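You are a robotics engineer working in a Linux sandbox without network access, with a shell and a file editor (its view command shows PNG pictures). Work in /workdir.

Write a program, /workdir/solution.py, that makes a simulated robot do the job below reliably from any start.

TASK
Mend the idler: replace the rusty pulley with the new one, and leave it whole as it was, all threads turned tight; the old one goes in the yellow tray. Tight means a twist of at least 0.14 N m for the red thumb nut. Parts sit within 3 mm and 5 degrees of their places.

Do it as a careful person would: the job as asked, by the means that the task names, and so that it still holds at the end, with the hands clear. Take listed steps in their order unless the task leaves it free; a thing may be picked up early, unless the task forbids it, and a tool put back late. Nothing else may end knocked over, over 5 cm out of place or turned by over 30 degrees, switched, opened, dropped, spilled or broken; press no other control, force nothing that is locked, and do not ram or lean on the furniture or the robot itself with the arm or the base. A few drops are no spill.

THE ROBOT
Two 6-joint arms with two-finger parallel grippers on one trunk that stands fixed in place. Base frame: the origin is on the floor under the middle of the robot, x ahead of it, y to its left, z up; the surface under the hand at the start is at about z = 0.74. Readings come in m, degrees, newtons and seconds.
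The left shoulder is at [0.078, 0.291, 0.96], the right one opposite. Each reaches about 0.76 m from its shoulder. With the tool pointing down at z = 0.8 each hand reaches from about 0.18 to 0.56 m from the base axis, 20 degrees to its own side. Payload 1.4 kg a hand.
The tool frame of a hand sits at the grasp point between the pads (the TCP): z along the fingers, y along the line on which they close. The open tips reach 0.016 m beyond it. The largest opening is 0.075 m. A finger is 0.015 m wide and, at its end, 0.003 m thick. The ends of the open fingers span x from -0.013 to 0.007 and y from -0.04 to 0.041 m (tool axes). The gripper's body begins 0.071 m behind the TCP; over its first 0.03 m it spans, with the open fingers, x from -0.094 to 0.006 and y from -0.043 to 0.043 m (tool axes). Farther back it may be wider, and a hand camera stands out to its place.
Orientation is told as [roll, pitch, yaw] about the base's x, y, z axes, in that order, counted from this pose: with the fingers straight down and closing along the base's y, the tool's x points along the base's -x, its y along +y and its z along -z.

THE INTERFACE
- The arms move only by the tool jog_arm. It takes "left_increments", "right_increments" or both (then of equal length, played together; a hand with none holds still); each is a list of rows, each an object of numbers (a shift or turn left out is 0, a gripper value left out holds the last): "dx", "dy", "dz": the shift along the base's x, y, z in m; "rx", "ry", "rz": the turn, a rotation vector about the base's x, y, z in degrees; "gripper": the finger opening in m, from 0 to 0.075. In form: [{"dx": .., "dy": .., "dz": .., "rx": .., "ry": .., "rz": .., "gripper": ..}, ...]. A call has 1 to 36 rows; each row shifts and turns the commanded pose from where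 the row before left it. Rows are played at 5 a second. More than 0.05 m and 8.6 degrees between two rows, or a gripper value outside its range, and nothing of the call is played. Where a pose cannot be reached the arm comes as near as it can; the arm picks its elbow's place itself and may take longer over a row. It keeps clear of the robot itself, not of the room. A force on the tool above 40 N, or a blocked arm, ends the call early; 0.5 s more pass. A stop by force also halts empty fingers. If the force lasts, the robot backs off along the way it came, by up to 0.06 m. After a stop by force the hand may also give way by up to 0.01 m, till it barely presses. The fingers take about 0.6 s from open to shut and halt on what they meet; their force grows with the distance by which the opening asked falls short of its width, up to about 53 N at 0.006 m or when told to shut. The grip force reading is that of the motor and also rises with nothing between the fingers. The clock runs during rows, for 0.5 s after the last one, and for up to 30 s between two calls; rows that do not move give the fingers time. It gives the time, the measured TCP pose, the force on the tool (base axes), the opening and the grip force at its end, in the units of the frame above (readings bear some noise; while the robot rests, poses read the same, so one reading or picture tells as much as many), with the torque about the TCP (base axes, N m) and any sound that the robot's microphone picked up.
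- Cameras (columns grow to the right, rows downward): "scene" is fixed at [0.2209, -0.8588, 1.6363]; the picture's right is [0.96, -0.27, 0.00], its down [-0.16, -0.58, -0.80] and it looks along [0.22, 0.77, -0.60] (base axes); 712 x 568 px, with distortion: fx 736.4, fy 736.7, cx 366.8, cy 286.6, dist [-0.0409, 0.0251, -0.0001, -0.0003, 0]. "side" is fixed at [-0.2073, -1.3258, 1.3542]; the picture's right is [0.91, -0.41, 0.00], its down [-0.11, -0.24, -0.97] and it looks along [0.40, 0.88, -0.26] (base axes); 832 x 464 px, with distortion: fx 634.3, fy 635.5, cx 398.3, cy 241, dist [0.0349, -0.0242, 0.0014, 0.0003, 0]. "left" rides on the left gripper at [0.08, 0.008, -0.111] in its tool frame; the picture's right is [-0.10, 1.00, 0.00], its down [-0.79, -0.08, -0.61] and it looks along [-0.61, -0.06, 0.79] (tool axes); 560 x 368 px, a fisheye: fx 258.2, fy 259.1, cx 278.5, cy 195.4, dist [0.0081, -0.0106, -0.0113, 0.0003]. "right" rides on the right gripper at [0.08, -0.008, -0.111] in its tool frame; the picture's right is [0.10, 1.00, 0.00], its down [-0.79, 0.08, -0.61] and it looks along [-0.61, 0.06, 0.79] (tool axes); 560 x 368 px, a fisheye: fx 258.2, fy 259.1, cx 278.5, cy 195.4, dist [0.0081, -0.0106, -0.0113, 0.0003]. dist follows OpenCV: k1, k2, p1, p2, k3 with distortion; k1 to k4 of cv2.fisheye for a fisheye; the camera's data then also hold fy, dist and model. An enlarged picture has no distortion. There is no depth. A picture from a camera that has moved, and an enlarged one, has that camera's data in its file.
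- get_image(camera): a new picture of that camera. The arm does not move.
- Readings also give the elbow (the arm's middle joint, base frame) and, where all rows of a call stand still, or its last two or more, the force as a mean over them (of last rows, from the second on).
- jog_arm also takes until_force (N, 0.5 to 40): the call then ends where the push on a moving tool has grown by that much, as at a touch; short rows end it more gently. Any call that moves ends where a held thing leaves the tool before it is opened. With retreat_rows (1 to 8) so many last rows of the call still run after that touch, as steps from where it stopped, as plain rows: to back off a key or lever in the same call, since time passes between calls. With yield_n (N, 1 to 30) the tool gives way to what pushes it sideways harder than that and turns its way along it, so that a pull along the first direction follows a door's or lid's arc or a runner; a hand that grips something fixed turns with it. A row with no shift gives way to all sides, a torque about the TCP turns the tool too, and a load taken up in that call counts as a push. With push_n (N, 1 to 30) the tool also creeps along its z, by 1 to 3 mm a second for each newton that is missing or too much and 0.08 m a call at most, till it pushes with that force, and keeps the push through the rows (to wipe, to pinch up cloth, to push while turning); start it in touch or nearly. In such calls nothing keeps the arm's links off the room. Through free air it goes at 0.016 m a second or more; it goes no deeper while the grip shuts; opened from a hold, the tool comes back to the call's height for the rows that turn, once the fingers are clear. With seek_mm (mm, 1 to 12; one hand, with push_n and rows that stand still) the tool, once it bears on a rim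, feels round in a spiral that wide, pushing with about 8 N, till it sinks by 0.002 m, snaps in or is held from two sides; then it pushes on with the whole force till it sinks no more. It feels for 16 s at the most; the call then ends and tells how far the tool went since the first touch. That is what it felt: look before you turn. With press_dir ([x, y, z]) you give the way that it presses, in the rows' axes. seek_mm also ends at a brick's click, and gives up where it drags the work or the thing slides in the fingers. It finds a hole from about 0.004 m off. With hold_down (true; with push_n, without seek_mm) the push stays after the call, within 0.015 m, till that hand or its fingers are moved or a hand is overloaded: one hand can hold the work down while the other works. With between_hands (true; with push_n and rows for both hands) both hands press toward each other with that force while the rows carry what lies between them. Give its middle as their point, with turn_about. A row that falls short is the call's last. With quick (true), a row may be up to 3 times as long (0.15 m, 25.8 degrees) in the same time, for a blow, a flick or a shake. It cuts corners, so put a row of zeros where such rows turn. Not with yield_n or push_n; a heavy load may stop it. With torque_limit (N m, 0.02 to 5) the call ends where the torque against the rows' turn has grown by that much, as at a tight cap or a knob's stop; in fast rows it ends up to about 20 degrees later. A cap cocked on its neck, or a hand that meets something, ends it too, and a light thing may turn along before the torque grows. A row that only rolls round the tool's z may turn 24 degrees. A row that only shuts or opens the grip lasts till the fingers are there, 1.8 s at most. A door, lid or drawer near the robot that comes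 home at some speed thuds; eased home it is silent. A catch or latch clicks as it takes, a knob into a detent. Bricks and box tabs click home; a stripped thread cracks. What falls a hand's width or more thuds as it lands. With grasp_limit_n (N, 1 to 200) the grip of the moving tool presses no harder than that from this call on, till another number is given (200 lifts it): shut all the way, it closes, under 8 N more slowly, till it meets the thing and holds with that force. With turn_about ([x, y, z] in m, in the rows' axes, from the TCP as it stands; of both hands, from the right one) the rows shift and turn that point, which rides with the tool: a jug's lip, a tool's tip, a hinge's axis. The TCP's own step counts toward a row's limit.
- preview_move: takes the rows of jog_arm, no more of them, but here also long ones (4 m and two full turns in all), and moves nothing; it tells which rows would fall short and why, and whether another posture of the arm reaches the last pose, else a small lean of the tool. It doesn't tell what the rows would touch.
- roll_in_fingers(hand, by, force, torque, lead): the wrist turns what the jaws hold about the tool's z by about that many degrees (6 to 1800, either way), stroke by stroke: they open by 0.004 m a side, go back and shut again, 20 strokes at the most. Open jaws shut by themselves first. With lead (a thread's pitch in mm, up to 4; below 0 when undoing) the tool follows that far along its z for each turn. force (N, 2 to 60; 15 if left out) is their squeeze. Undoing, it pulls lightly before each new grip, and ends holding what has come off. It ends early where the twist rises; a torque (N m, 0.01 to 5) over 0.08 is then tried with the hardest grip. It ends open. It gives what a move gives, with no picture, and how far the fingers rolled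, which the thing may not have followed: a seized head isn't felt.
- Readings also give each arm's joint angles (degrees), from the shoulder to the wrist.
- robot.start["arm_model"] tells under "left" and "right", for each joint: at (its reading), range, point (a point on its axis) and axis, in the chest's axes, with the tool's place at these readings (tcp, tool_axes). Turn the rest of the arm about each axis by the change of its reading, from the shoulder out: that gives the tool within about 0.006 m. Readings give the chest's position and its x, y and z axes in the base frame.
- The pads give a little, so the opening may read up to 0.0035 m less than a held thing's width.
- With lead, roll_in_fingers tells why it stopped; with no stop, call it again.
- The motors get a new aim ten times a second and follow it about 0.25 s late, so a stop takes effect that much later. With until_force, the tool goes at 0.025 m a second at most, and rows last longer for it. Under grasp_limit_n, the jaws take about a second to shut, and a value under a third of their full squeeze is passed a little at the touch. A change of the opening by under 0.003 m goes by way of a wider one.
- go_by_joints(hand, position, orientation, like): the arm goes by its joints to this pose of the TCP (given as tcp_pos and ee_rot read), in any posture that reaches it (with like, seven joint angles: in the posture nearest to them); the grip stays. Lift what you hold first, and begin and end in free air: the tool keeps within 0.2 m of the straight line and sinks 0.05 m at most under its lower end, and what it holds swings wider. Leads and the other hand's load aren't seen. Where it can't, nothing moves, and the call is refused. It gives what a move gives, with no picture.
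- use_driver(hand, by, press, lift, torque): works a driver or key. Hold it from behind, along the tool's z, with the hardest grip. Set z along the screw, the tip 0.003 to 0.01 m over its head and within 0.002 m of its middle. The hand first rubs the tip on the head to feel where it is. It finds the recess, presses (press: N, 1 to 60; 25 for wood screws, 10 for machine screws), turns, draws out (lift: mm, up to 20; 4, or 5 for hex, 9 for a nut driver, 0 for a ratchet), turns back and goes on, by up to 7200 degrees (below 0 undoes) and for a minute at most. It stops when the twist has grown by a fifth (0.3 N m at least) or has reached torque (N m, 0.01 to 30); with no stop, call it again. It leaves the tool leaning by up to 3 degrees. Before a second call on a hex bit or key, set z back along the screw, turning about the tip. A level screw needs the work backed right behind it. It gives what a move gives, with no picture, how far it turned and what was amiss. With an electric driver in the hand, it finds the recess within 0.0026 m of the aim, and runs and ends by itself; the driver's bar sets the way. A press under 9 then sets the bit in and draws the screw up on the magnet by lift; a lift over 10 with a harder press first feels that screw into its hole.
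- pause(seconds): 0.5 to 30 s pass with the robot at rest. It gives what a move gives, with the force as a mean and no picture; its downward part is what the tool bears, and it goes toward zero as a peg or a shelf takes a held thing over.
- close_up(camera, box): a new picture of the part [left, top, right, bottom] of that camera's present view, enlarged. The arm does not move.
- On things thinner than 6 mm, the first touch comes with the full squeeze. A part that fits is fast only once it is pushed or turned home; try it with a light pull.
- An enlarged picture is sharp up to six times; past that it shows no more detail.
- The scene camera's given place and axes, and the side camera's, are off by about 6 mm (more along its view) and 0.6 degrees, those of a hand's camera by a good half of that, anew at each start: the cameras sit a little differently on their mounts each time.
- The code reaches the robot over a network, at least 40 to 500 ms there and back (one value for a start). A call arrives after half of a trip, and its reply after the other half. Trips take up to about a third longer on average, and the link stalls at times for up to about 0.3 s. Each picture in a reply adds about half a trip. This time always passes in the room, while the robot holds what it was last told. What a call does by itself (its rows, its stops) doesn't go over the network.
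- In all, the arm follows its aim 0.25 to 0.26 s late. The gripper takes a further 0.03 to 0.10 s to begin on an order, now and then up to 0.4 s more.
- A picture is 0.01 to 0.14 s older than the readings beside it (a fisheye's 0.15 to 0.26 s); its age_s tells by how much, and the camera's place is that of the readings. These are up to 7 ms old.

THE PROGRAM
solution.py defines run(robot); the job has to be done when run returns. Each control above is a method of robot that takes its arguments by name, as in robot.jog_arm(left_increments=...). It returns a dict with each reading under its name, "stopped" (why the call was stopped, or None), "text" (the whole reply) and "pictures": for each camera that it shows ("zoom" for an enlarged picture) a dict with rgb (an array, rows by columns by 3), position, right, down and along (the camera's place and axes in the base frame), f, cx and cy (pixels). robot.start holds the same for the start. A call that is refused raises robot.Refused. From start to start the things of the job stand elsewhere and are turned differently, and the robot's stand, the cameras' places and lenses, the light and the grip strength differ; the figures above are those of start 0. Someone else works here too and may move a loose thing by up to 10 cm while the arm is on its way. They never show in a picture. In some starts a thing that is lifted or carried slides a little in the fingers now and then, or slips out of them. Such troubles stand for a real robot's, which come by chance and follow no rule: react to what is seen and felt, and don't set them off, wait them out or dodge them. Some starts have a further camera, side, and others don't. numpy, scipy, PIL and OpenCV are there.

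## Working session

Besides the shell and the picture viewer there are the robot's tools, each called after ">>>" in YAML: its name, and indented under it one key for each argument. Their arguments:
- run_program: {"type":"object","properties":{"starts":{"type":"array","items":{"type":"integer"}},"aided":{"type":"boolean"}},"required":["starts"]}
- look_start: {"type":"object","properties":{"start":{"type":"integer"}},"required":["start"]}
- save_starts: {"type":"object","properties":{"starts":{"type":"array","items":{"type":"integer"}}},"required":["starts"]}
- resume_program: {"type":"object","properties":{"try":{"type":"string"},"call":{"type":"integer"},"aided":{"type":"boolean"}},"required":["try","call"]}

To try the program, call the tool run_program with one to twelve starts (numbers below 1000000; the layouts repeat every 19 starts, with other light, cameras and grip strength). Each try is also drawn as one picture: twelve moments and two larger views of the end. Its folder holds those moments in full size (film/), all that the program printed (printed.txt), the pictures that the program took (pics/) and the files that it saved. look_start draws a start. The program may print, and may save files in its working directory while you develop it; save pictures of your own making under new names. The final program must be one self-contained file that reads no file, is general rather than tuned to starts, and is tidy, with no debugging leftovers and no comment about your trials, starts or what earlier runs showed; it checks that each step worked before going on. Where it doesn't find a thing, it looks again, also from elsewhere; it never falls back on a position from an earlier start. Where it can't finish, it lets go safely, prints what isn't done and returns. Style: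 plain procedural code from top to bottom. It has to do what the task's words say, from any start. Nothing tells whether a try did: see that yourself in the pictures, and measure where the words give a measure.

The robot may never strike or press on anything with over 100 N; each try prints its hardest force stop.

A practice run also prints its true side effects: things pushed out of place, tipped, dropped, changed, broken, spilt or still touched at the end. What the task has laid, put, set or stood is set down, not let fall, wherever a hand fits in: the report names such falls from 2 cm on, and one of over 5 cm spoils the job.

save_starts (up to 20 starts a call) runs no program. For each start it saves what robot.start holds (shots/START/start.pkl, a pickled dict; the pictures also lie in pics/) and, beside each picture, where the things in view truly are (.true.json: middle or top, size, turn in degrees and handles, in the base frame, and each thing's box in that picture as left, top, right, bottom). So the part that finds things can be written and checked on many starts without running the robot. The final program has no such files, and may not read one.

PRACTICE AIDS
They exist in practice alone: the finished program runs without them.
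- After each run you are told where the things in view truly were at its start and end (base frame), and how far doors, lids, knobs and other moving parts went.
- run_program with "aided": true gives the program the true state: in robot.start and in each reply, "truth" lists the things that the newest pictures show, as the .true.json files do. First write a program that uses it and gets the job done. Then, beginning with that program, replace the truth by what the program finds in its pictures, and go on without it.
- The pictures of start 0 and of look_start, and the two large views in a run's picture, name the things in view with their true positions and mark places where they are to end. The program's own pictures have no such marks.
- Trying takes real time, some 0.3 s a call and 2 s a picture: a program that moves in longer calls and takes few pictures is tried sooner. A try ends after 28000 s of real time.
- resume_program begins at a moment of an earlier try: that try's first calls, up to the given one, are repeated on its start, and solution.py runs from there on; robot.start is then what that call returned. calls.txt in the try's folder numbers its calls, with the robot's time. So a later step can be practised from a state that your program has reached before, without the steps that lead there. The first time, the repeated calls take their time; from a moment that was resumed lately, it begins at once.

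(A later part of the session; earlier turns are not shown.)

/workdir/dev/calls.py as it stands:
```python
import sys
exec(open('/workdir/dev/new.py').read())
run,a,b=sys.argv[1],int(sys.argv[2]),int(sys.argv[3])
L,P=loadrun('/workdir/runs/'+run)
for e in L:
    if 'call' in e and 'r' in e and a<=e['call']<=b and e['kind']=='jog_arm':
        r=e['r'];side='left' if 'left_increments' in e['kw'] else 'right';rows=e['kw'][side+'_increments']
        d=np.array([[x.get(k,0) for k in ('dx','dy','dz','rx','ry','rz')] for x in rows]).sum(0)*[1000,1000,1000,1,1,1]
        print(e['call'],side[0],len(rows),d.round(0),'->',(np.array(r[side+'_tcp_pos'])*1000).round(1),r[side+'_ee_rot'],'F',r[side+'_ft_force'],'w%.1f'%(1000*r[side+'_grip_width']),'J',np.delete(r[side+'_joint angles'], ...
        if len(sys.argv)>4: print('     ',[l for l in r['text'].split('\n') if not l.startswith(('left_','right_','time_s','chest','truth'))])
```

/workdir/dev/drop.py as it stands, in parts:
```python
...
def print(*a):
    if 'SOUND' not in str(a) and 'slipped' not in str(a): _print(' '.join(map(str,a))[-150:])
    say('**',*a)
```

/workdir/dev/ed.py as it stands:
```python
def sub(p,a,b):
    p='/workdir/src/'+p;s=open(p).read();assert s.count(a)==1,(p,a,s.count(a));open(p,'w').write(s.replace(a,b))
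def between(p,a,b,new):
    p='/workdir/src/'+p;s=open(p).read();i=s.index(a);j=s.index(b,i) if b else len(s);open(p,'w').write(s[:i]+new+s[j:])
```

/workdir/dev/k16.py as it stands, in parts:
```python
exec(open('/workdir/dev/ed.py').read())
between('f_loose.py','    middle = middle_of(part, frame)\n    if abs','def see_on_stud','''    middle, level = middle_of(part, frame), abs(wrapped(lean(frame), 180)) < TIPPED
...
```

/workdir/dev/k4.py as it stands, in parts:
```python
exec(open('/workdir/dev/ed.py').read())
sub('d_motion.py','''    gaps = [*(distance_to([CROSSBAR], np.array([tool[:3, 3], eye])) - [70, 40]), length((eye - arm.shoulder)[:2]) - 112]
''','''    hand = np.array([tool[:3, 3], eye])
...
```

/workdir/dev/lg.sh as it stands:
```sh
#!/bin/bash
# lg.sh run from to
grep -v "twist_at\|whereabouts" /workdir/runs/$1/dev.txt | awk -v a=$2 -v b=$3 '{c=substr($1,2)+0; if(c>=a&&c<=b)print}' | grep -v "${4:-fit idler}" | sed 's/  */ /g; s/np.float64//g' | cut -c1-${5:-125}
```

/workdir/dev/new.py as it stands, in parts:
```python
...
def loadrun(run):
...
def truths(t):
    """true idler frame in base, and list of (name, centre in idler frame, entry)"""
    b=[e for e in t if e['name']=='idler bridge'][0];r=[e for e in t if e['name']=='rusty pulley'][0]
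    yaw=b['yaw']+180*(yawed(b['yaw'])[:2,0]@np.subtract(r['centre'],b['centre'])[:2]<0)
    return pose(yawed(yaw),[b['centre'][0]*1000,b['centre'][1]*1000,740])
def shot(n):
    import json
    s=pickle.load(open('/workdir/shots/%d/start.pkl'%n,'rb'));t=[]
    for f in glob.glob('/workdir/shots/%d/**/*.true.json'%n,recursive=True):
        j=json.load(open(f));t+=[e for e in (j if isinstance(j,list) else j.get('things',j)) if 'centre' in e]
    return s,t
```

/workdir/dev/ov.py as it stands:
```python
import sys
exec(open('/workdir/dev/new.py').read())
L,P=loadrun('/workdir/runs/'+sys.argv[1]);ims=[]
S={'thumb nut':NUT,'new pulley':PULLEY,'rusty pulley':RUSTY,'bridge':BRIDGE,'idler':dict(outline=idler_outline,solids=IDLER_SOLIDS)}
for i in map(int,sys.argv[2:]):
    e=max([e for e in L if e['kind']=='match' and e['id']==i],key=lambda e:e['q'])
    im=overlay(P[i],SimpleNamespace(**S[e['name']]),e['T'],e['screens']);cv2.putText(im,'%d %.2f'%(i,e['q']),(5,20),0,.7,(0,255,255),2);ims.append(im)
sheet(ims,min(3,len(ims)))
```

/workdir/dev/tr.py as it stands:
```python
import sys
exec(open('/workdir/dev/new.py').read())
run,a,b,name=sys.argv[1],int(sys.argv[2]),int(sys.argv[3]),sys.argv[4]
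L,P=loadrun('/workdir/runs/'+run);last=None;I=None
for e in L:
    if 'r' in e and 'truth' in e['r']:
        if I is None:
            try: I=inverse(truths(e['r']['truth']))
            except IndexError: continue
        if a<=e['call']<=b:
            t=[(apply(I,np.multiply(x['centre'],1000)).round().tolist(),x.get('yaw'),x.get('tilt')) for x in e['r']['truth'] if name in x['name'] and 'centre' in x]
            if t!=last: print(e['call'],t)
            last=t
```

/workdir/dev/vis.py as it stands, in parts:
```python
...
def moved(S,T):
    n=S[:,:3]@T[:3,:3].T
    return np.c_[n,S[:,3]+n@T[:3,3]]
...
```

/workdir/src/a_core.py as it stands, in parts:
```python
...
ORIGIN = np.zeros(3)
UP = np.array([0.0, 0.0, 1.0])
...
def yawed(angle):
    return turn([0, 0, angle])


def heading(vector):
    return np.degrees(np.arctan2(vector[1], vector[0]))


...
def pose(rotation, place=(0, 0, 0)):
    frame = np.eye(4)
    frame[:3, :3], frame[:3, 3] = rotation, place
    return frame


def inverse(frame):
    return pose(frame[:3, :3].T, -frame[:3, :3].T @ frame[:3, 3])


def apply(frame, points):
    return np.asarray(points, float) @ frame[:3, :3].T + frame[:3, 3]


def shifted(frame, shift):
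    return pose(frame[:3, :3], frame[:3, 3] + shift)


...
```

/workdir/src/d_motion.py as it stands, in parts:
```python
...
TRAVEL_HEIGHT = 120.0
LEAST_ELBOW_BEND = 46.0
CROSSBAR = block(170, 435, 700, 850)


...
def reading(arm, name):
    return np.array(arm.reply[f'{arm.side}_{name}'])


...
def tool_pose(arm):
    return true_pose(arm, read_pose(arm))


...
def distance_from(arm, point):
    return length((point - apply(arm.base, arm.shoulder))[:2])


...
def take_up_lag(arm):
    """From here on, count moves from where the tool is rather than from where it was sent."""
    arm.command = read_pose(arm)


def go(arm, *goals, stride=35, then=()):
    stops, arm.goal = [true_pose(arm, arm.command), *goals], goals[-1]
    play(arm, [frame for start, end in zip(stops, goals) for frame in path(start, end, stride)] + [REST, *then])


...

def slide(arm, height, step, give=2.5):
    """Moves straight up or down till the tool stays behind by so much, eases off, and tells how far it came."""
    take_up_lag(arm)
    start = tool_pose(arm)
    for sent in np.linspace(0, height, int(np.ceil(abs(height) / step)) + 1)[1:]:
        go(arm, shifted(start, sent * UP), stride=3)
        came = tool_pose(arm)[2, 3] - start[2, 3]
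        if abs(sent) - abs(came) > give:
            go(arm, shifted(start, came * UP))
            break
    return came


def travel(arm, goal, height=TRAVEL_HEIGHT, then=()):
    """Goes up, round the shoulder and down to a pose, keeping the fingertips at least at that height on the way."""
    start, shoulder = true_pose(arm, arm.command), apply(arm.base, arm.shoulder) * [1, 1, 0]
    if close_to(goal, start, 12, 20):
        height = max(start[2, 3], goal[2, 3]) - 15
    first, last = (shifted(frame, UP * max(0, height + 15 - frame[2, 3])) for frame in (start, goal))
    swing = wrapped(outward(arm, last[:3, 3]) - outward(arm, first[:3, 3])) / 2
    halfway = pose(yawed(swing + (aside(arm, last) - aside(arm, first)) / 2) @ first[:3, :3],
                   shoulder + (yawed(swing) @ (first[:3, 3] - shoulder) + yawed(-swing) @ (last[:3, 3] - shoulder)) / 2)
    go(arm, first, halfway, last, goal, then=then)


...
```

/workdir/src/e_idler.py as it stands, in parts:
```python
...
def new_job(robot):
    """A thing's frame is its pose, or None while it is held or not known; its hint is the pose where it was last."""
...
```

```bash
cd /workdir; dev/lg.sh 022_start71 186 300 "fit idler\|fit " | head -70
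```

```text
c187 t421 slide ((41.5), 5.5) {'give': 5} came 39.1 z 99.1 F [ 0.7 0.8 -1.8] w 26.6
c188 t423 > set_down left tray
c188 t423 choose_spot rusty pulley = 9.57 <[180.5 41. 4. ] y180 l0.0>
c190 t427 likely_places yellow tray = <[192. 42. 0.] y0 l0.0>
c191 t427 choose_spot rusty pulley = 9.40 <[201. 38. 4.] y-2 l0.0>
c199 t443 ** [call 199 t443] STOP stopped in row 2 (left hand): the force on the tool passed its limit at 47 N (the readings
c199 t443 ** put the rusty pulley in the tray: the arm did not get there (stopped in row 2 (left hand): the force on the tool
c199 t443 > set_down left table
c199 t443 choose_spot rusty pulley = 0.17 <[12. 84. 0.] y0 l0.0>
c202 t447 choose_spot rusty pulley = 0.17 <[12. 84. 0.] y0 l0.0>
c209 t460 slide (-25, 2.5) {} came -7.3 z -0.3 F [-1.5 0.4 9.3] w 26.6
c212 t464 see_part rusty pulley = <[13. 88.1 0. ] y-24 l0.2>
c212 t464 choose_spot rusty pulley = 10.70 <[181. 38.7 4. ] y-2 l0.0>
c212 t464 choose_spot rusty pulley = 10.47 <[181. 38.7 4. ] y-2 l0.0>
c212 t464 choose_spot rusty pulley = 10.42 <[201. 38. 4.] y-2 l0.0>
c212 t464 choose_spot rusty pulley = 10.09 <[200.6 26. 4. ] y-2 l0.0>
c212 t464 choose_spot rusty pulley = 10.20 <[200.6 26. 4. ] y-2 l0.0>
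c212 t464 plan rusty pulley tray = left <[ 4.9 0. 18.9] y180 l158.0> tray
c212 t464 > pick_up left rusty pulley
c214 t470 see_part rusty pulley = <[13. 88.8 -0.4] y-24 l0.3>
c218 t478 > set_down left tray
c218 t478 choose_spot rusty pulley = 11.10 <[181. 38.7 4. ] y-2 l0.0>
c220 t484 likely_places yellow tray = <[201. 36. 0.] y0 l0.0>
c221 t484 choose_spot rusty pulley = 11.50 <[176. 42. 4.] y0 l0.0>
c222 t490 ** [call 222] as far as the arm can: row 12 (row 12: the arm would meet the robot's body; short by 0.001 m and 5.0 
c222 t490 ** put the rusty pulley in the tray: the arm did not get there (out of reach)
c222 t490 > set_down left table
c222 t490 choose_spot rusty pulley = 0.17 <[12. 84. 0.] y0 l0.0>
c222 t490 DROP rusty pulley [ 12. 84. 117.] tip 0
c223 t496 ** [call 223 t496] SOUND thud
c225 t496 LANDED rusty pulley [(8.0, 101.0, 6.0, 0)]
c225 t496 ** put the rusty pulley in the tray: it slipped out of the fingers
c226 t499 > locate rusty pulley
c228 t502 likely_places rusty pulley = <[ 9. 99. 0.] y0 l0.0>
c229 t502 see_part rusty pulley = <[ 5.1 96. 0.1] y-0 l0.4>
c229 t502 choose_spot rusty pulley = 10.75 <[196. 42. 4.] y0 l0.0>
c229 t502 choose_spot rusty pulley = 10.59 <[176. 42. 4.] y0 l0.0>
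c229 t502 choose_spot rusty pulley = 10.30 <[196. 42. 4.] y0 l0.0>
c229 t502 choose_spot rusty pulley = 10.21 <[196. 30. 4.] y0 l0.0>
c229 t502 choose_spot rusty pulley = 10.32 <[196. 30. 4.] y0 l0.0>
c229 t502 plan rusty pulley tray = left <[ 4.9 0. 18.9] y180 l158.0> tray
c229 t502 > pick_up left rusty pulley
c231 t511 see_part rusty pulley = <[ 4.4 96.4 -0.2] y-0 l0.4>
c235 t519 > set_down left tray
c235 t519 choose_spot rusty pulley = 9.86 <[196. 30. 4.] y0 l0.0>
c237 t524 likely_places yellow tray = <[201. 36. 0.] y0 l0.0>
c238 t524 choose_spot rusty pulley = 10.22 <[196.3 28.9 4. ] y1 l0.0>
c246 t540 ** [call 246 t540] STOP stopped in row 2 (left hand): the force on the tool passed its limit at 44 N (the readings
c246 t540 ** put the rusty pulley in the tray: the arm did not get there (stopped in row 2 (left hand): the force on the tool
c246 t540 > set_down left table
c246 t540 choose_spot rusty pulley = 0.02 <[-114. 144. -0.] y0 l0.0>
c249 t546 choose_spot rusty pulley = 0.02 <[-114. 144. -0.] y0 l0.0>
c255 t558 slide (-25, 2.5) {} came -4.3 z 2.0 F [ 0.2 -0.4 1.9] w 26.5
c258 t562 see_part rusty pulley = <[-113.6 146.4 2.2] y-12 l0.6>
c258 t562 choose_spot rusty pulley = 10.72 <[196.1 40.9 4. ] y1 l0.0>
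c258 t562 choose_spot rusty pulley = 10.33 <[196.1 40.9 4. ] y1 l0.0>
c258 t562 choose_spot rusty pulley = 10.27 <[196.1 40.9 4. ] y1 l0.0>
c258 t562 choose_spot rusty pulley = 10.24 <[196.3 28.9 4. ] y1 l0.0>
c258 t562 choose_spot rusty pulley = 10.35 <[196.3 28.9 4. ] y1 l0.0>
c258 t562 plan rusty pulley tray = left <[ 4.9 0. 18.9] y180 l158.0> tray
c258 t562 > pick_up left rusty pulley
c260 t568 see_part rusty pulley = <[-113.2 145.4 1.7] y-12 l0.6>
c264 t576 > set_down left tray
c264 t576 choose_spot rusty pulley = 9.75 <[196.1 40.9 4. ] y1 l0.0>
c266 t583 likely_places yellow tray = <[204. 36. 0.] y0 l0.0>
c267 t583 choose_spot rusty pulley = 11.93 <[198. 27. 4.] y0 l0.0>
c275 t598 ** [call 275 t598] STOP stopped in row 2 (left hand): the force on the tool passed its limit at 43 N (the readings
c275 t598 ** put the rusty pulley in the tray: the arm did not get there (stopped in row 2 (left hand): the force on the tool
c275 t598 > set_down left table
c275 t598 choose_spot rusty pulley = 0.02 <[-114. 144. -0.] y0 l0.0>
```

```bash
cd /workdir; python3 dev/calls.py 022_start71 188 201 | cut -c1-200; python3 dev/calls.py 022_start71 244 246 | cut -c1-200; python3 dev/calls.py 022_start71 273 275 | cut -c1-200;  dev/lg.sh 022_start71 275 310 "fit idler\|fit \|choose" | head -20; python3 dev/calls.py 022_start71 289 302 | cut -c1-200; python3 dev/calls.py 022_start71 199 199 v | cut -c1-700; ls -d runs/*start14 runs/*start33 runs/*start52
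```

```text
188 l 4 [ 0. -0. 25. -0. -0. -0.] -> [383.5 288.9 880.6] [-0.9, -19.0, 0.3] F [0.0, -0.4, -1.8] w26.6 J [  2.   8. 119.  34.  90.   2.] 
189 l 11 [-130.   75.   -8.   -4.   -4.  -59.] -> [252.9 363.7 875.1] [-2.0, -23.7, -58.1] F [1.6, 0.4, 1.2] w26.6 J [-26. -10. 138.  52.  66. -84.] 
192 l 6 [-12.  16. -51.   0.   0.  10.] -> [241.7 379.2 825.5] [-2.2, -23.6, -48.3] F [-0.5, 0.2, 1.2] w26.6 J [-31.  -5. 147.  37.  66. -80.] 
193 l 6 [ -0.  -0. -53.  -0.  -0.  -0.] -> [242.5 379.8 773.6] [-2.2, -23.6, -48.4] F [0.3, -0.1, 1.3] w26.6 J [-31.   6. 152.  20.  66. -80.] 
194 l 2 [-0. -0. -3.  0.  0.  0.] -> [242.8 380.1 770.3] [-2.4, -23.5, -48.3] F [-1.1, 0.3, 0.7] w26.6 J [-31.   7. 152.  19.  66. -80.] 
195 l 2 [-0. -0. -3.  0.  0.  0.] -> [242.8 380.5 768.2] [-2.3, -23.6, -48.3] F [0.1, 0.4, 0.6] w26.6 J [-31.   8. 152.  18.  66. -80.] 
196 l 2 [-0. -0. -3.  0.  0.  0.] -> [242.7 380.2 765.2] [-2.3, -23.6, -48.3] F [-0.3, 0.6, 0.9] w26.6 J [-31.   9. 152.  17.  66. -80.] 
197 l 2 [-0. -0. -3.  0.  0.  0.] -> [242.5 380.2 764.9] [-2.4, -23.5, -48.3] F [-1.8, -0.8, 15.4] w26.6 J [-32.   9. 152.  17.  66. -80.] 
198 l 2 [-0. -0. -3.  0.  0.  0.] -> [241.5 379.4 763.4] [-2.8, -23.5, -48.1] F [-2.4, 0.0, 24.8] w26.6 J [-31.   9. 152.  17.  66. -80.] 
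199 l 2 [-0. -0. -3.  0.  0.  0.] -> [243.  379.5 764.4] [-3.0, -23.8, -47.7] F [-2.9, 0.4, 24.4] w26.6 J [-32.   9. 152.  17.  66. -80.] stopped in row 2 (le
200 l 13 [  94. -160.  104.    4.    3.   25.] -> [333.3 217.3 867.2] [-2.2, -18.8, -23.7] F [-0.6, -0.5, 0.7] w26.6 J [ 15.   2. 129.  31.  85.  -8.] 
244 l 2 [-0. -0. -3.  0.  0.  0.] -> [247.5 377.4 761.4] [2.2, -18.2, 72.7] F [0.2, -0.5, 8.9] w26.5 J [-19.   8. 154.   9. 106.  53.] 
245 l 2 [-0. -0. -3.  0.  0.  0.] -> [246.8 377.6 759.7] [2.8, -18.3, 72.4] F [-3.0, -2.0, 25.6] w26.5 J [-19.   9. 154.   8. 106.  53.] 
246 l 2 [-0. -0. -3.  0.  0.  0.] -> [247.8 379.  760.7] [2.7, -18.5, 72.3] F [-3.2, -3.5, 21.7] w26.5 J [-19.   9. 154.   8. 106.  52.] stopped in row 2 (le
273 l 2 [-0. -0. -3.  0.  0.  0.] -> [245.6 382.2 760.4] [2.4, -18.6, 71.6] F [-2.3, -2.3, 11.7] w26.5 J [-20.   8. 154.   7. 106.  50.] 
274 l 2 [-0. -0. -3.  0.  0.  0.] -> [245.  381.5 758.9] [3.0, -18.5, 71.1] F [-5.0, -1.6, 26.1] w26.5 J [-20.   9. 154.   7. 106.  50.] 
275 l 2 [-0. -0. -3.  0.  0.  0.] -> [246.2 382.7 760.2] [2.9, -18.7, 71.2] F [-2.3, -3.0, 20.7] w26.5 J [-20.   9. 154.   8. 106.  50.] stopped in row 2 (le
c275 t598 ** [call 275 t598] STOP stopped in row 2 (left hand): the force on the tool passed its limit at 43 N (the readings
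c275 t598 ** put the rusty pulley in the tray: the arm did not get there (stopped in row 2 (left hand): the force on the tool
c275 t598 > set_down left table
c284 t617 slide (-25, 2.5) {} came -4.8 z 1.8 F [ 0.1 -0.2 4.2] w 26.5
c287 t621 see_part rusty pulley = <[-113. 146.7 2.1] y-12 l0.5>
c287 t621 plan rusty pulley tray = left <[ 4.9 0. 18.9] y180 l158.0> tray
c287 t621 > pick_up left rusty pulley
c289 t627 see_part rusty pulley = <[-112.6 146.8 1.7] y-12 l0.6>
c293 t636 > set_down left tray
c295 t641 likely_places yellow tray = <[204. 33. 0.] y0 l0.0>
c304 t657 slide (-25, 2.5) {} came -9.3 z 3.9 F [ 2.1 -0.9 10.7] w 26.3
c307 t660 see_part rusty pulley = <[197.6 36.4 3.8] y109 l0.6>
c307 t660 ===== put the new pulley on
c307 t660 plan new pulley idler = None None None
c307 t660 ** put the new pulley on: no hand gets at it
c307 t660 > locate new pulley
c309 t668 likely_places new pulley = <[-18. -72. -0.] y180 l0.0> <[ -87. -204. -0.] y180 l0.0>
c310 t668 see_part new pulley = <[-13.7 -63.9 1.2] y180 l2.0>
c310 t668 plan new pulley idler = left <[ 4.9 0. 18.9] y180 l158.0> idler
c310 t668 > pick_up left new pulley
290 l 4 [ -1.   1. -31.  -0.  -0.   0.] -> [383.2  90.  764.5] [-1.0, -19.1, -35.4] F [0.0, 0.0, 1.6] w45.3 J [ 32.  34. 114.  14.  88.  -3.] 
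291 l 3 [-0.  0. -9. -0.  0.  0.] -> [383.1  89.3 755.2] [-1.6, -19.2, -35.2] F [-0.2, -0.7, 1.5] w45.3 J [ 32.  35. 114.  12.  87.  -3.] 
292 l 2 [0 0 0 0 0 0] -> [383.4  89.4 754.7] [-1.6, -19.1, -35.2] F [-1.4, 0.7, 0.3] w26.5 J [ 32.  35. 114.  12.  88.  -3.] 
293 l 4 [ 0. -0. 25.  0.  0.  0.] -> [385.7  89.5 779.1] [-1.5, -19.1, -35.1] F [3.4, -3.0, -2.2] w26.3 J [ 32.  32. 112.  17.  88.  -3.] 
294 l 21 [-143.  283.   94.    4.    2.  120.] -> [241.9 372.8 871.4] [2.9, -18.8, 83.2] F [-0.3, -1.2, 0.5] w26.3 J [-18. -13. 140.  48. 108.  65.] 
297 l 6 [  2.   1. -53.  -0.   0.   1.] -> [243.4 373.  819.7] [3.0, -18.7, 84.2] F [-0.5, 1.3, 1.6] w26.3 J [-18.  -5. 147.  33. 108.  66.] 
298 l 6 [ -0.  -0. -53.   0.  -0.   0.] -> [244.3 373.1 767.4] [2.9, -18.6, 84.4] F [0.2, -0.3, -0.1] w26.3 J [-18.   7. 152.  15. 108.  66.] 
299 l 2 [-0. -0. -3.  0.  0.  0.] -> [244.  373.8 764.4] [3.0, -18.6, 84.4] F [-0.3, -1.5, 1.9] w26.3 J [-18.   8. 153.  14. 108.  66.] 
300 l 2 [-0. -0. -3.  0.  0.  0.] -> [243.8 373.4 762. ] [3.0, -18.6, 84.4] F [0.5, 0.3, 0.8] w26.3 J [-18.   9. 153.  14. 108.  66.] 
301 l 2 [-0. -0. -3.  0.  0.  0.] -> [243.2 374.5 759.8] [3.0, -18.6, 84.5] F [0.7, -1.8, 4.7] w26.3 J [-18.   9. 153.  13. 108.  66.] 
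302 l 2 [-0. -0. -3.  0.  0.  0.] -> [242.9 374.4 759. ] [3.0, -18.7, 84.4] F [-0.9, 0.0, 22.2] w26.3 J [-18.  10. 153.  12. 108.  66.] 
199 l 2 [-0. -0. -3.  0.  0.  0.] -> [243.  379.5 764.4] [-3.0, -23.8, -47.7] F [-2.9, 0.4, 24.4] w26.6 J [-32.   9. 152.  17.  66. -80.] stopped in row 2 (le
      ["left joints allow a turn about the tool's z of: [30.0, -20.0]", 'stops so far: 1, the hardest at 47 N', 'stopped in row 2 (left hand): the force on the tool passed its limit at 47 N (the readings are from after the stop); the commanded pose is now the measured one']
runs/003_start14
runs/006_start14
runs/013_start33
runs/014_start14
runs/016_start52
runs/017_start52
runs/018_start52
runs/019_start52
```

View /workdir/runs/022_start71/film.png

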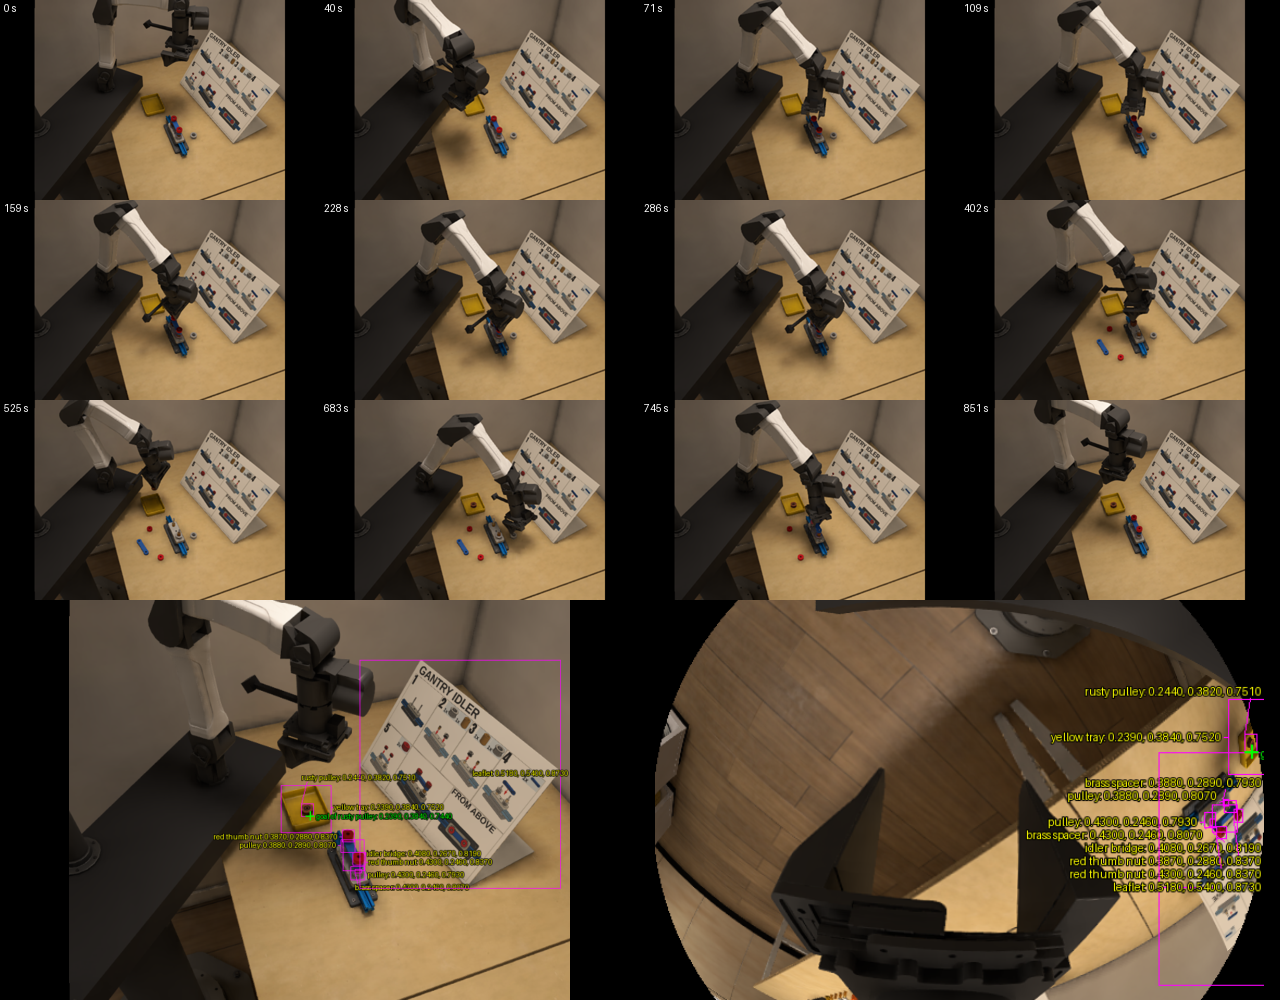

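```bash
cd /workdir; cat > dev/fz.py <<'E'
exec(open('/workdir/dev/new.py').read())
import re
free=[];ends=[]
for run in sorted(glob.glob('/workdir/runs/019_*')+glob.glob('/workdir/runs/02[0-2]_*')):
    L,P=loadrun(run);C={e['call']:e for e in L if 'r' in e}
    for l in open(run+'/dev.txt'):
        m=re.match(r'c(\d+) t\d+ +slide \((?:np.float64\()?(-?[\d.]+)\)?, ([\d.]+)\) (\{.*?\}) came (-?[\d.]+)',l)
        if not m: continue
        c,h,step,came=int(m[1]),float(m[2]),float(m[3]),float(m[5])
        n=int(np.ceil(abs(h)/step));s=h/n;seq=[];k=c
        def dz(e):
            side='left' if 'left_increments' in e['kw'] else 'right';return side,sum(r.get('dz',0) for r in e['kw'][side+'_increments'])*1000
        if C[k]['kind']=='jog_arm' and dz(C[k])[1]*s<0: k-=1
        while len(seq)<n and C[k]['kind']=='jog_arm' and abs(dz(C[k])[1]-s)<0.6: seq.append(k);k-=1
        if not seq: continue
        side=dz(C[seq[0]])[0]
        while C[k]['kind']!='jog_arm': k-=1
        seq=[k]+seq[::-1];z=np.array([C[k]['r'][side+'_tcp_pos'][2]*1000 for k in seq]);F=np.array([C[k]['r'][side+'_ft_force'][2] for k in seq])
        push=-np.sign(s)*(F-F[0]);moved=np.diff(z)/s
        for i in range(1,len(seq)-1):
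            if moved[i]>0.7: free.append((push[i],run[-7:],seq[i],round(h)))
        if len(seq)-1<n: ends.append((push[-1],run[-7:],seq[-1],round(h)))
print(len(free),np.percentile([f[0] for f in free],[50,90,99,99.9]));print([(round(f[0],1),*f[1:]) for f in sorted(free)[-12:]])
for name,sel in (('down',lambda h:h==-25),('up',lambda h:h>0),('stud',lambda h:h<0 and h!=-25)):
    v=[e[0] for e in ends if sel(e[3])];print(name,len(v),np.percentile(v,[1,10,50,90,99,100]))
E
python3 dev/fz.py
```

```text
1205 [0.7  2.8  4.9  6.28]
[(np.float64(4.9), 'start60', 180, 41), (np.float64(5.1), 'start52', 153, 28), (np.float64(5.2), 'start60', 181, 41), (np.float64(5.3), 'start59', 212, 42), (np.float64(5.3), 'start60', 179, 41), (np.float64(5.3), 'start60', 183, 41), (np.float64(5.4), 'start59', 152, 28), (np.float64(5.4), 'start59', 209, 42), (np.float64(5.7), 'start59', 179, 42), (np.float64(5.8), 'start60', 66, 12), (np.float64(6.4), 'start60', 182, 41), (np.float64(6.9), 'start60', 66, 12)]
down 143 [ 1.74  3.52  8.6  17.4  25.49 25.7 ]
up 151 [ 3.5   8.1  11.   14.4  20.15 21.5 ]
stud 27 [ 5.1   5.82  7.8   9.64 11.29 11.6 ]
```

```bash
cd /workdir; dev/lg.sh 022_start68 134 200 "fit idler\|choose" | head -70;  python3 dev/tr.py 022_start68 134 245 'red thumb nut' | head -30;  python3 dev/tr.py 022_start68 0 245 'yellow tray' | head
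```

```text
c134 t293 LANDED thumb nut [(47.0, 67.0, 6.0, 180), (95.0, 74.0, 6.0, 0)]
c134 t293 ** take the second nut off: it slipped out of the fingers
c135 t295 > locate thumb nut
c137 t297 likely_places thumb nut = <[87. 84. 0.] y0 l0.0>
c139 t300 likely_places thumb nut = <[87. 84. 0.] y0 l0.0>
c141 t303 likely_places thumb nut = <[87. 81. 0.] y0 l0.0> <[45. 72. 0.] y0 l0.0>
c142 t303 fit thumb nut p26 q0.82 off [ 3.9 0.1 -8.5] [-0.3 0.1 -0. ]
c142 t303 fit thumb nut p26 q0.83 off [4.4 0. 6.5] [-0.1 -1. -0. ]
c142 t303 fit thumb nut p26 q0.76 off [10.1 -5.5 9.5] [ -0.6 -112.4 -0.9]
c142 t303 fit thumb nut p26 q0.71 off [ 6.8 -7.7 -4.3] [ -0.1 -50.6 -86.5]
c142 t303 see_part thumb nut = <[49.4 72. 7.5] y-0 l179.0>
c142 t303 plan thumb nut table = left <[-1.6 0. 6.8] y90 l44.0> table
c145 t311 fit fingers p27 q1.00 off [-13.8 1.2 6.2] [ 0.4 -0.4 -0.2]
c155 t325 > pick_up left thumb nut
c157 t331 fit thumb nut p33 q0.72 off [ 5.2 -0.3 1.5] [ 0.2 0.5 -0. ]
c157 t331 fit thumb nut p33 q0.79 off [ 4.3 1.2 -4.7] [0.7 0.3 0. ]
c157 t331 fit thumb nut p33 q0.52 off [-6. -5.5 2.5] [-0.3 86.4 0.3]
c157 t331 fit thumb nut p33 q0.60 off [ 0.9 1.6 -1.1] [28.6 30. 29. ]
c157 t331 see_part thumb nut = <[49.1 74.1 12.5] y-0 l179.4>
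c162 t341 ** take the second nut off: the fingers did not close on it
c162 t341 > locate thumb nut
c164 t345 likely_places thumb nut = 
c166 t348 likely_places thumb nut = 
c168 t350 likely_places thumb nut = 
c170 t354 likely_places thumb nut = <[99. 90. 0.] y0 l0.0>
c172 t356 likely_places thumb nut = <[48. 84. 0.] y0 l0.0>
c173 t356 fit thumb nut p39 q0.95 off [-10.5 -3.6 -8.1] [ 0. 0.3 -0. ]
c173 t356 fit thumb nut p39 q0.94 off [-10.7 3.6 5.7] [0.3 1.8 0. ]
c173 t356 fit thumb nut p39 q0.46 off [-8.5 6.5 9.3] [ -2.2 115.2 3.4]
c173 t356 fit thumb nut p39 q0.69 off [-1.2 3.2 10.7] [ 4.1 57.4 102.9]
c173 t356 see_part thumb nut = <[37.3 80.4 8.3] y-0 l178.1>
c173 t356 plan thumb nut table = left <[-1.6 0. 6.8] y90 l44.0> table
c173 t356 > pick_up left thumb nut
c175 t362 fit thumb nut p40 q0.93 off [-8.1 2.6 5.7] [0. 1.4 0. ]
c175 t362 fit thumb nut p40 q0.93 off [-8.6 -3.8 -8.8] [-0.3 -0.2 -0. ]
c175 t362 fit thumb nut p40 q0.65 off [ 0.9 -5.7 18. ] [ 0.4 -126.3 0.7]
c175 t362 fit thumb nut p40 q0.69 off [-1.1 12.9 28.1] [ 0. -179.6 9.3]
c175 t362 see_part thumb nut = <[36. 80.7 12.3] y-0 l178.6>
c178 t368 ** take the second nut off: something is in the way of the fingers
c178 t368 plan thumb nut table = left <[-1.6 0. 6.8] y-90 l44.0> table
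c178 t368 > pick_up left thumb nut
c180 t371 fit thumb nut p41 q0.90 off [-9.2 7.8 5.8] [-0.6 1.5 -0. ]
c180 t371 fit thumb nut p41 q0.95 off [-8.7 -7.5 -8. ] [ 0. -0.4 -0. ]
c180 t371 fit thumb nut p41 q0.49 off [-7.6 -0.7 11.8] [ 0.3 157.3 -1.3]
c180 t371 fit thumb nut p41 q0.63 off [ -9.8 -13.2 5. ] [ 10.6 112.1 111.5]
c180 t371 see_part thumb nut = <[34. 81.3 12.2] y0 l178.4>
c182 t376 fit thumb nut p42 q0.39 off [-5.2 7.4 3. ] [ 0.4 -0.6 -0. ]
c182 t376 fit thumb nut p42 q0.37 off [ 15.1 -14.4 14.6] [-0.6 1.8 0. ]
c182 t376 fit thumb nut p42 q0.80 off [ 8. -11.5 12.2] [ 0.2 -89. 0.2]
c182 t376 fit thumb nut p42 q0.59 off [14.2 -0.6 32. ] [ 0.1 179.1 -13.5]
c182 t376 see_part thumb nut = <[47.9 86.9 -0.5] y-89 l90.2>
c182 t376 ** take the second nut off: it is not where it should be
c182 t376 > locate thumb nut
c184 t381 likely_places thumb nut = 
c186 t384 likely_places thumb nut = 
c188 t386 likely_places thumb nut = 
c190 t390 likely_places thumb nut = 
c192 t392 likely_places thumb nut = <[102. 90. 0.] y0 l0.0>
c194 t395 likely_places thumb nut = <[48. 84. 0.] y0 l0.0>
c195 t395 fit thumb nut p49 q0.93 off [-10.7 -3.8 -8.7] [ 0.1 0.3 -0. ]
c195 t395 fit thumb nut p49 q0.94 off [-10.9 3.8 6.4] [ 0.5 1.8 -0. ]
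c195 t395 fit thumb nut p49 q0.47 off [-8.7 5.7 9.4] [ -2.2 115.2 3.4]
c195 t395 fit thumb nut p49 q0.61 off [-3.5 1.8 8.1] [ 0.7 50.8 86.2]
c195 t395 see_part thumb nut = <[37.1 80.2 7.6] y-0 l178.1>
c195 t395 plan thumb nut table = left <[-1.6 -0. 6.8] y90 l44.0> table
c195 t395 > pick_up left thumb nut
c197 t401 fit thumb nut p50 q0.96 off [-8.5 2.4 5.3] [0.4 1.5 0. ]
c197 t401 fit thumb nut p50 q0.91 off [-8.8 -3.4 -8.2] [-0. -0. -0.]
c197 t401 fit thumb nut p50 q0.58 off [-11. -3.9 15.8] [ -0. 156.6 0.2]
c197 t401 fit thumb nut p50 q0.65 off [-6.8 -4.7 14.1] [-6.6 0.1 -0. ]
134 [([97.0, 80.0, 7.0], -73.0, 0), ([49.0, 73.0, 7.0], 110.0, 180)]
160 [([97.0, 80.0, 7.0], -73.0, 0), ([36.0, 79.0, 7.0], 86.0, 180)]
239 [([97.0, 80.0, 7.0], -73.0, 0), ([31.0, 80.0, 7.0], 80.0, 180)]
1 [([-9.0, 119.0, 12.0], 93.0, 0)]
132 [([-10.0, 125.0, 12.0], 97.0, 0)]
160 [([-15.0, 137.0, 12.0], 106.0, 0)]
176 [([-15.0, 138.0, 12.0], 106.0, 0)]
177 [([-16.0, 138.0, 12.0], 106.0, 0)]
178 [([-15.0, 140.0, 12.0], 107.0, 0)]
215 [([-16.0, 140.0, 12.0], 107.0, 0)]
216 [([-17.0, 140.0, 12.0], 107.0, 0)]
217 [([-16.0, 142.0, 12.0], 108.0, 0)]
```

```bash
cd /workdir; nproc; cat > /tmp/e3.py <<'E'
exec(open('/workdir/dev/ed.py').read())
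between('d_motion.py','def slide(','def travel(','''def slide(arm, height, step, give=2.5):
    """Moves straight up or down till the tool stays behind by so much or is pushed back, eases off, and tells how far it came."""
    take_up_lag(arm)
    start, idle = tool_pose(arm), reading(arm, 'ft_force')[2]
    for sent in np.linspace(0, height, int(np.ceil(abs(height) / step)) + 1)[1:]:
        go(arm, shifted(start, sent * UP), stride=3)
        came, pushed_back = tool_pose(arm)[2, 3] - start[2, 3], np.sign(height) * (idle - reading(arm, 'ft_force')[2])
        if abs(sent) - abs(came) > give or pushed_back > TOUCH:
            go(arm, shifted(start, came * UP))
            break
    return came


''')
sub('d_motion.py','LEAST_ELBOW_BEND = 46.0\n','LEAST_ELBOW_BEND = 46.0\nTOUCH = 13.0\n')
E
python3 /tmp/e3.py; ls shots; grep -h "see_part new pulley\|likely_places new" runs/022_start71/dev.txt runs/022_start66/dev.txt | head -14 | cut -c1-140
cat > dev/fm.py <<'E'
import sys,os
os.environ['OMP_NUM_THREADS']='1';os.environ['OPENBLAS_NUM_THREADS']='1'
exec(open('/workdir/dev/new.py').read())
def mkjob(n):
    s,t=shot(n);job=new_job(SimpleNamespace(start=s));I=truths(t)
    for a in job.arms: a.base=inverse(I)
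    near,far=sorted(job.arms,key=lambda arm: distance_from(arm,ORIGIN));job.workers=[near,far] if distance_from(far,ORIGIN)<580 else [near]
    job.arm=near;job.bare[:]=True
    tr=[e for e in t if e['name']=='yellow tray'][0];job.tray.frame=inverse(I)@pose(yawed(tr['yaw']),[*np.multiply(tr['centre'][:2],1000),740])
    new=[e for e in t if e['name']=='pulley' and e['centre'][2]<0.76][0]
    return job,I,apply(inverse(I),np.multiply(new['centre'],1000))
if __name__=='__main__':
  if len(sys.argv)==1:
    for n in range(19):
        job,I,p=mkjob(n);print(n,I[:2,3].round(),round(heading(I[:,0])),'tray',job.tray.frame[:2,3].round(),'new',p[:2].round(),len(job.workers))
E
python3 dev/fm.py
```

```text
2
0
1
10
11
12
13
14
15
16
17
18
2
3
4
5
6
7
8
9
c20 t37   likely_places new pulley = <[ 72. 255.   0.] y0 l0.0> <[-354.  -81.   -0.] y0 l0.0>
c21 t37   see_part new pulley = None
c22 t37   see_part new pulley = <[-337.5  -92.5    3. ] y-77 l29.5>
c24 t43   likely_places new pulley = <[ 75. 255.   0.] y0 l0.0> <[-351.   21.   -0.] y0 l0.0>
c25 t43   see_part new pulley = <[ 67.2 270.   -2.4] y135 l86.8>
c309 t668   likely_places new pulley = <[-18. -72.  -0.] y180 l0.0> <[ -87. -204.   -0.] y180 l0.0>
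c310 t668   see_part new pulley = <[-13.7 -63.9   1.2] y180 l2.0>
c312 t676   see_part new pulley = <[-20.4 -72.7   1.7] y180 l0.4>
c314 t682   see_part new pulley = <[-18.9 -74.3   1.8] y180 l0.4>
c333 t712   see_part new pulley = <[30.  -0.  59.8] y-0 l0.1>
c20 t32   likely_places new pulley = <[-102. -198.   -0.] y0 l0.0> <[ 297. -165.    0.] y0 l0.0>
c21 t32   see_part new pulley = <[ -97.7 -193.   -14.7] y1 l36.5>
c22 t32   see_part new pulley = <[ 304.6 -181.5    8.2] y109 l83.5>
c314 t609   likely_places new pulley = <[  27. -126.    0.] y180 l0.0> <[ 303. -165.    0.] y180 l0.0>
0 [478.  50.] 90 tray [200.  40.] new [ 28. 139.] 2
1 [478.  50.] 90 tray [200.  40.] new [ 73. -78.] 2
2 [478. -50.] 90 tray [200.  40.] new [-81.  90.] 2
3 [478.  50.] 90 tray [200.  40.] new [-153.  116.] 2
4 [ 478. -100.] 90 tray [200.  40.] new [-173.   90.] 2
5 [478. -50.] 90 tray [200.  40.] new [-126.   50.] 2
6 [478.  50.] 90 tray [200.  40.] new [ 63. 110.] 2
7 [478. 100.] 90 tray [200.  40.] new [-144.   49.] 2
8 [528. 100.] 90 tray [200.  40.] new [ 26. 182.] 1
9 [478.  50.] 90 tray [200.  40.] new [  20. -129.] 2
10 [478.   0.] 90 tray [200.  40.] new [ -3. 142.] 2
11 [478. -50.] 90 tray [ -9. 119.] new [-153.  -31.] 2
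12 [478. -50.] 90 tray [200.  40.] new [ 20. 124.] 2
13 [478.   0.] 90 tray [200.  40.] new [-190.   10.] 2
14 [409. 267.] 135 tray [200.  40.] new [-19. -73.] 1
15 [478. -50.] 90 tray [200.  40.] new [142. -38.] 2
16 [478.  50.] 90 tray [-33. 112.] new [-74. -94.] 2
17 [ 478. -100.] 90 tray [200.  40.] new [-187.    3.] 2
18 [ 478. -100.] 90 tray [200.  40.] new [-46. -76.] 2
```

```bash
cd /workdir; dev/lg.sh 022_start71 19 25; dev/lg.sh 022_start66 19 22; python3 dev/ov.py 022_start71 $(grep "^c2[25] " runs/022_start71/dev.txt | grep -o " p[0-9]*" | sort -u | tr -d p); cp m1.png m2.png; python3 dev/ov.py 022_start66 $(grep "^c2[12] " runs/022_start66/dev.txt | grep -o " p[0-9]*" | sort -u | tr -d p); python3 -c "
import cv2,numpy as np
cv2.imwrite('m1.png',cv2.resize(np.hstack([cv2.imread('m2.png'),cv2.imread('m1.png')]),None,fx=.7,fy=.7))"
```

```text
c20 t37 likely_places new pulley = <[ 72. 255. 0.] y0 l0.0> <[-354. -81. -0.] y0 l0.0>
c21 t37 fit new pulley p11 q0.15 off [ 1.5 8.5 -7.7] [ 0.4 -0.2 -0. ]
c21 t37 fit new pulley p11 q0.42 off [ -2.9 -12.6 7.5] [ 2.2 112.6 -3.3]
c21 t37 fit new pulley p11 q0.28 off [ 5.5 4.9 -0.9] [ 25.5 -58. -56.9]
c21 t37 see_part new pulley = None
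c22 t37 fit new pulley p12 q0.33 off [-12.9 2.7 -2.3] [ 2.2 -1.9 -0. ]
c22 t37 fit new pulley p12 q0.69 off [-20.1 10.5 -13.4] [ 0.2 22.9 -0. ]
c22 t37 fit new pulley p12 q0.73 off [ 16.5 -12. 9.3] [ 3.2 -33. -69.1]
c22 t37 see_part new pulley = <[-337.5 -92.5 3. ] y-77 l29.5>
c24 t43 likely_places new pulley = <[ 75. 255. 0.] y0 l0.0> <[-351. 21. -0.] y0 l0.0>
c25 t43 fit new pulley p14 q0.16 off [-6.2 8.2 -3.1] [ 0.1 -0.8 0. ]
c25 t43 fit new pulley p14 q0.73 off [-7.8 -9.4 -8. ] [ -1.6 135. 3.7]
c25 t43 fit new pulley p14 q0.22 off [ 14.7 -20.3 0.4] [ 6.2 114.9 113.5]
c25 t43 see_part new pulley = <[ 67.2 270. -2.4] y135 l86.8>
c25 t43 ===== take the first nut off
c20 t32 likely_places new pulley = <[-102. -198. -0.] y0 l0.0> <[ 297. -165. 0.] y0 l0.0>
c21 t32 fit new pulley p11 q0.30 off [10.4 11.4 -8.6] [ 2. 0.5 -0. ]
c21 t32 fit new pulley p11 q0.65 off [ 0.9 7.8 19.6] [ 1.2 78.1 -1. ]
c21 t32 fit new pulley p11 q0.73 off [ 4.3 -6.5 -14.3] [ 6.4 2.2 -0. ]
c21 t32 see_part new pulley = <[ -97.7 -193. -14.7] y1 l36.5>
c22 t32 fit new pulley p12 q0.34 off [-4.1 5.5 -8.8] [ 1.6 0.2 -0. ]
c22 t32 fit new pulley p12 q0.76 off [ 7.6 1.2 23.5] [ -4.5 108.7 6.1]
c22 t32 fit new pulley p12 q0.73 off [-16. 12.3 -8.1] [ 6.4 2.3 -0. ]
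c22 t32 see_part new pulley = <[ 304.6 -181.5 8.2] y109 l83.5>
c22 t32 ===== take the first nut off
```

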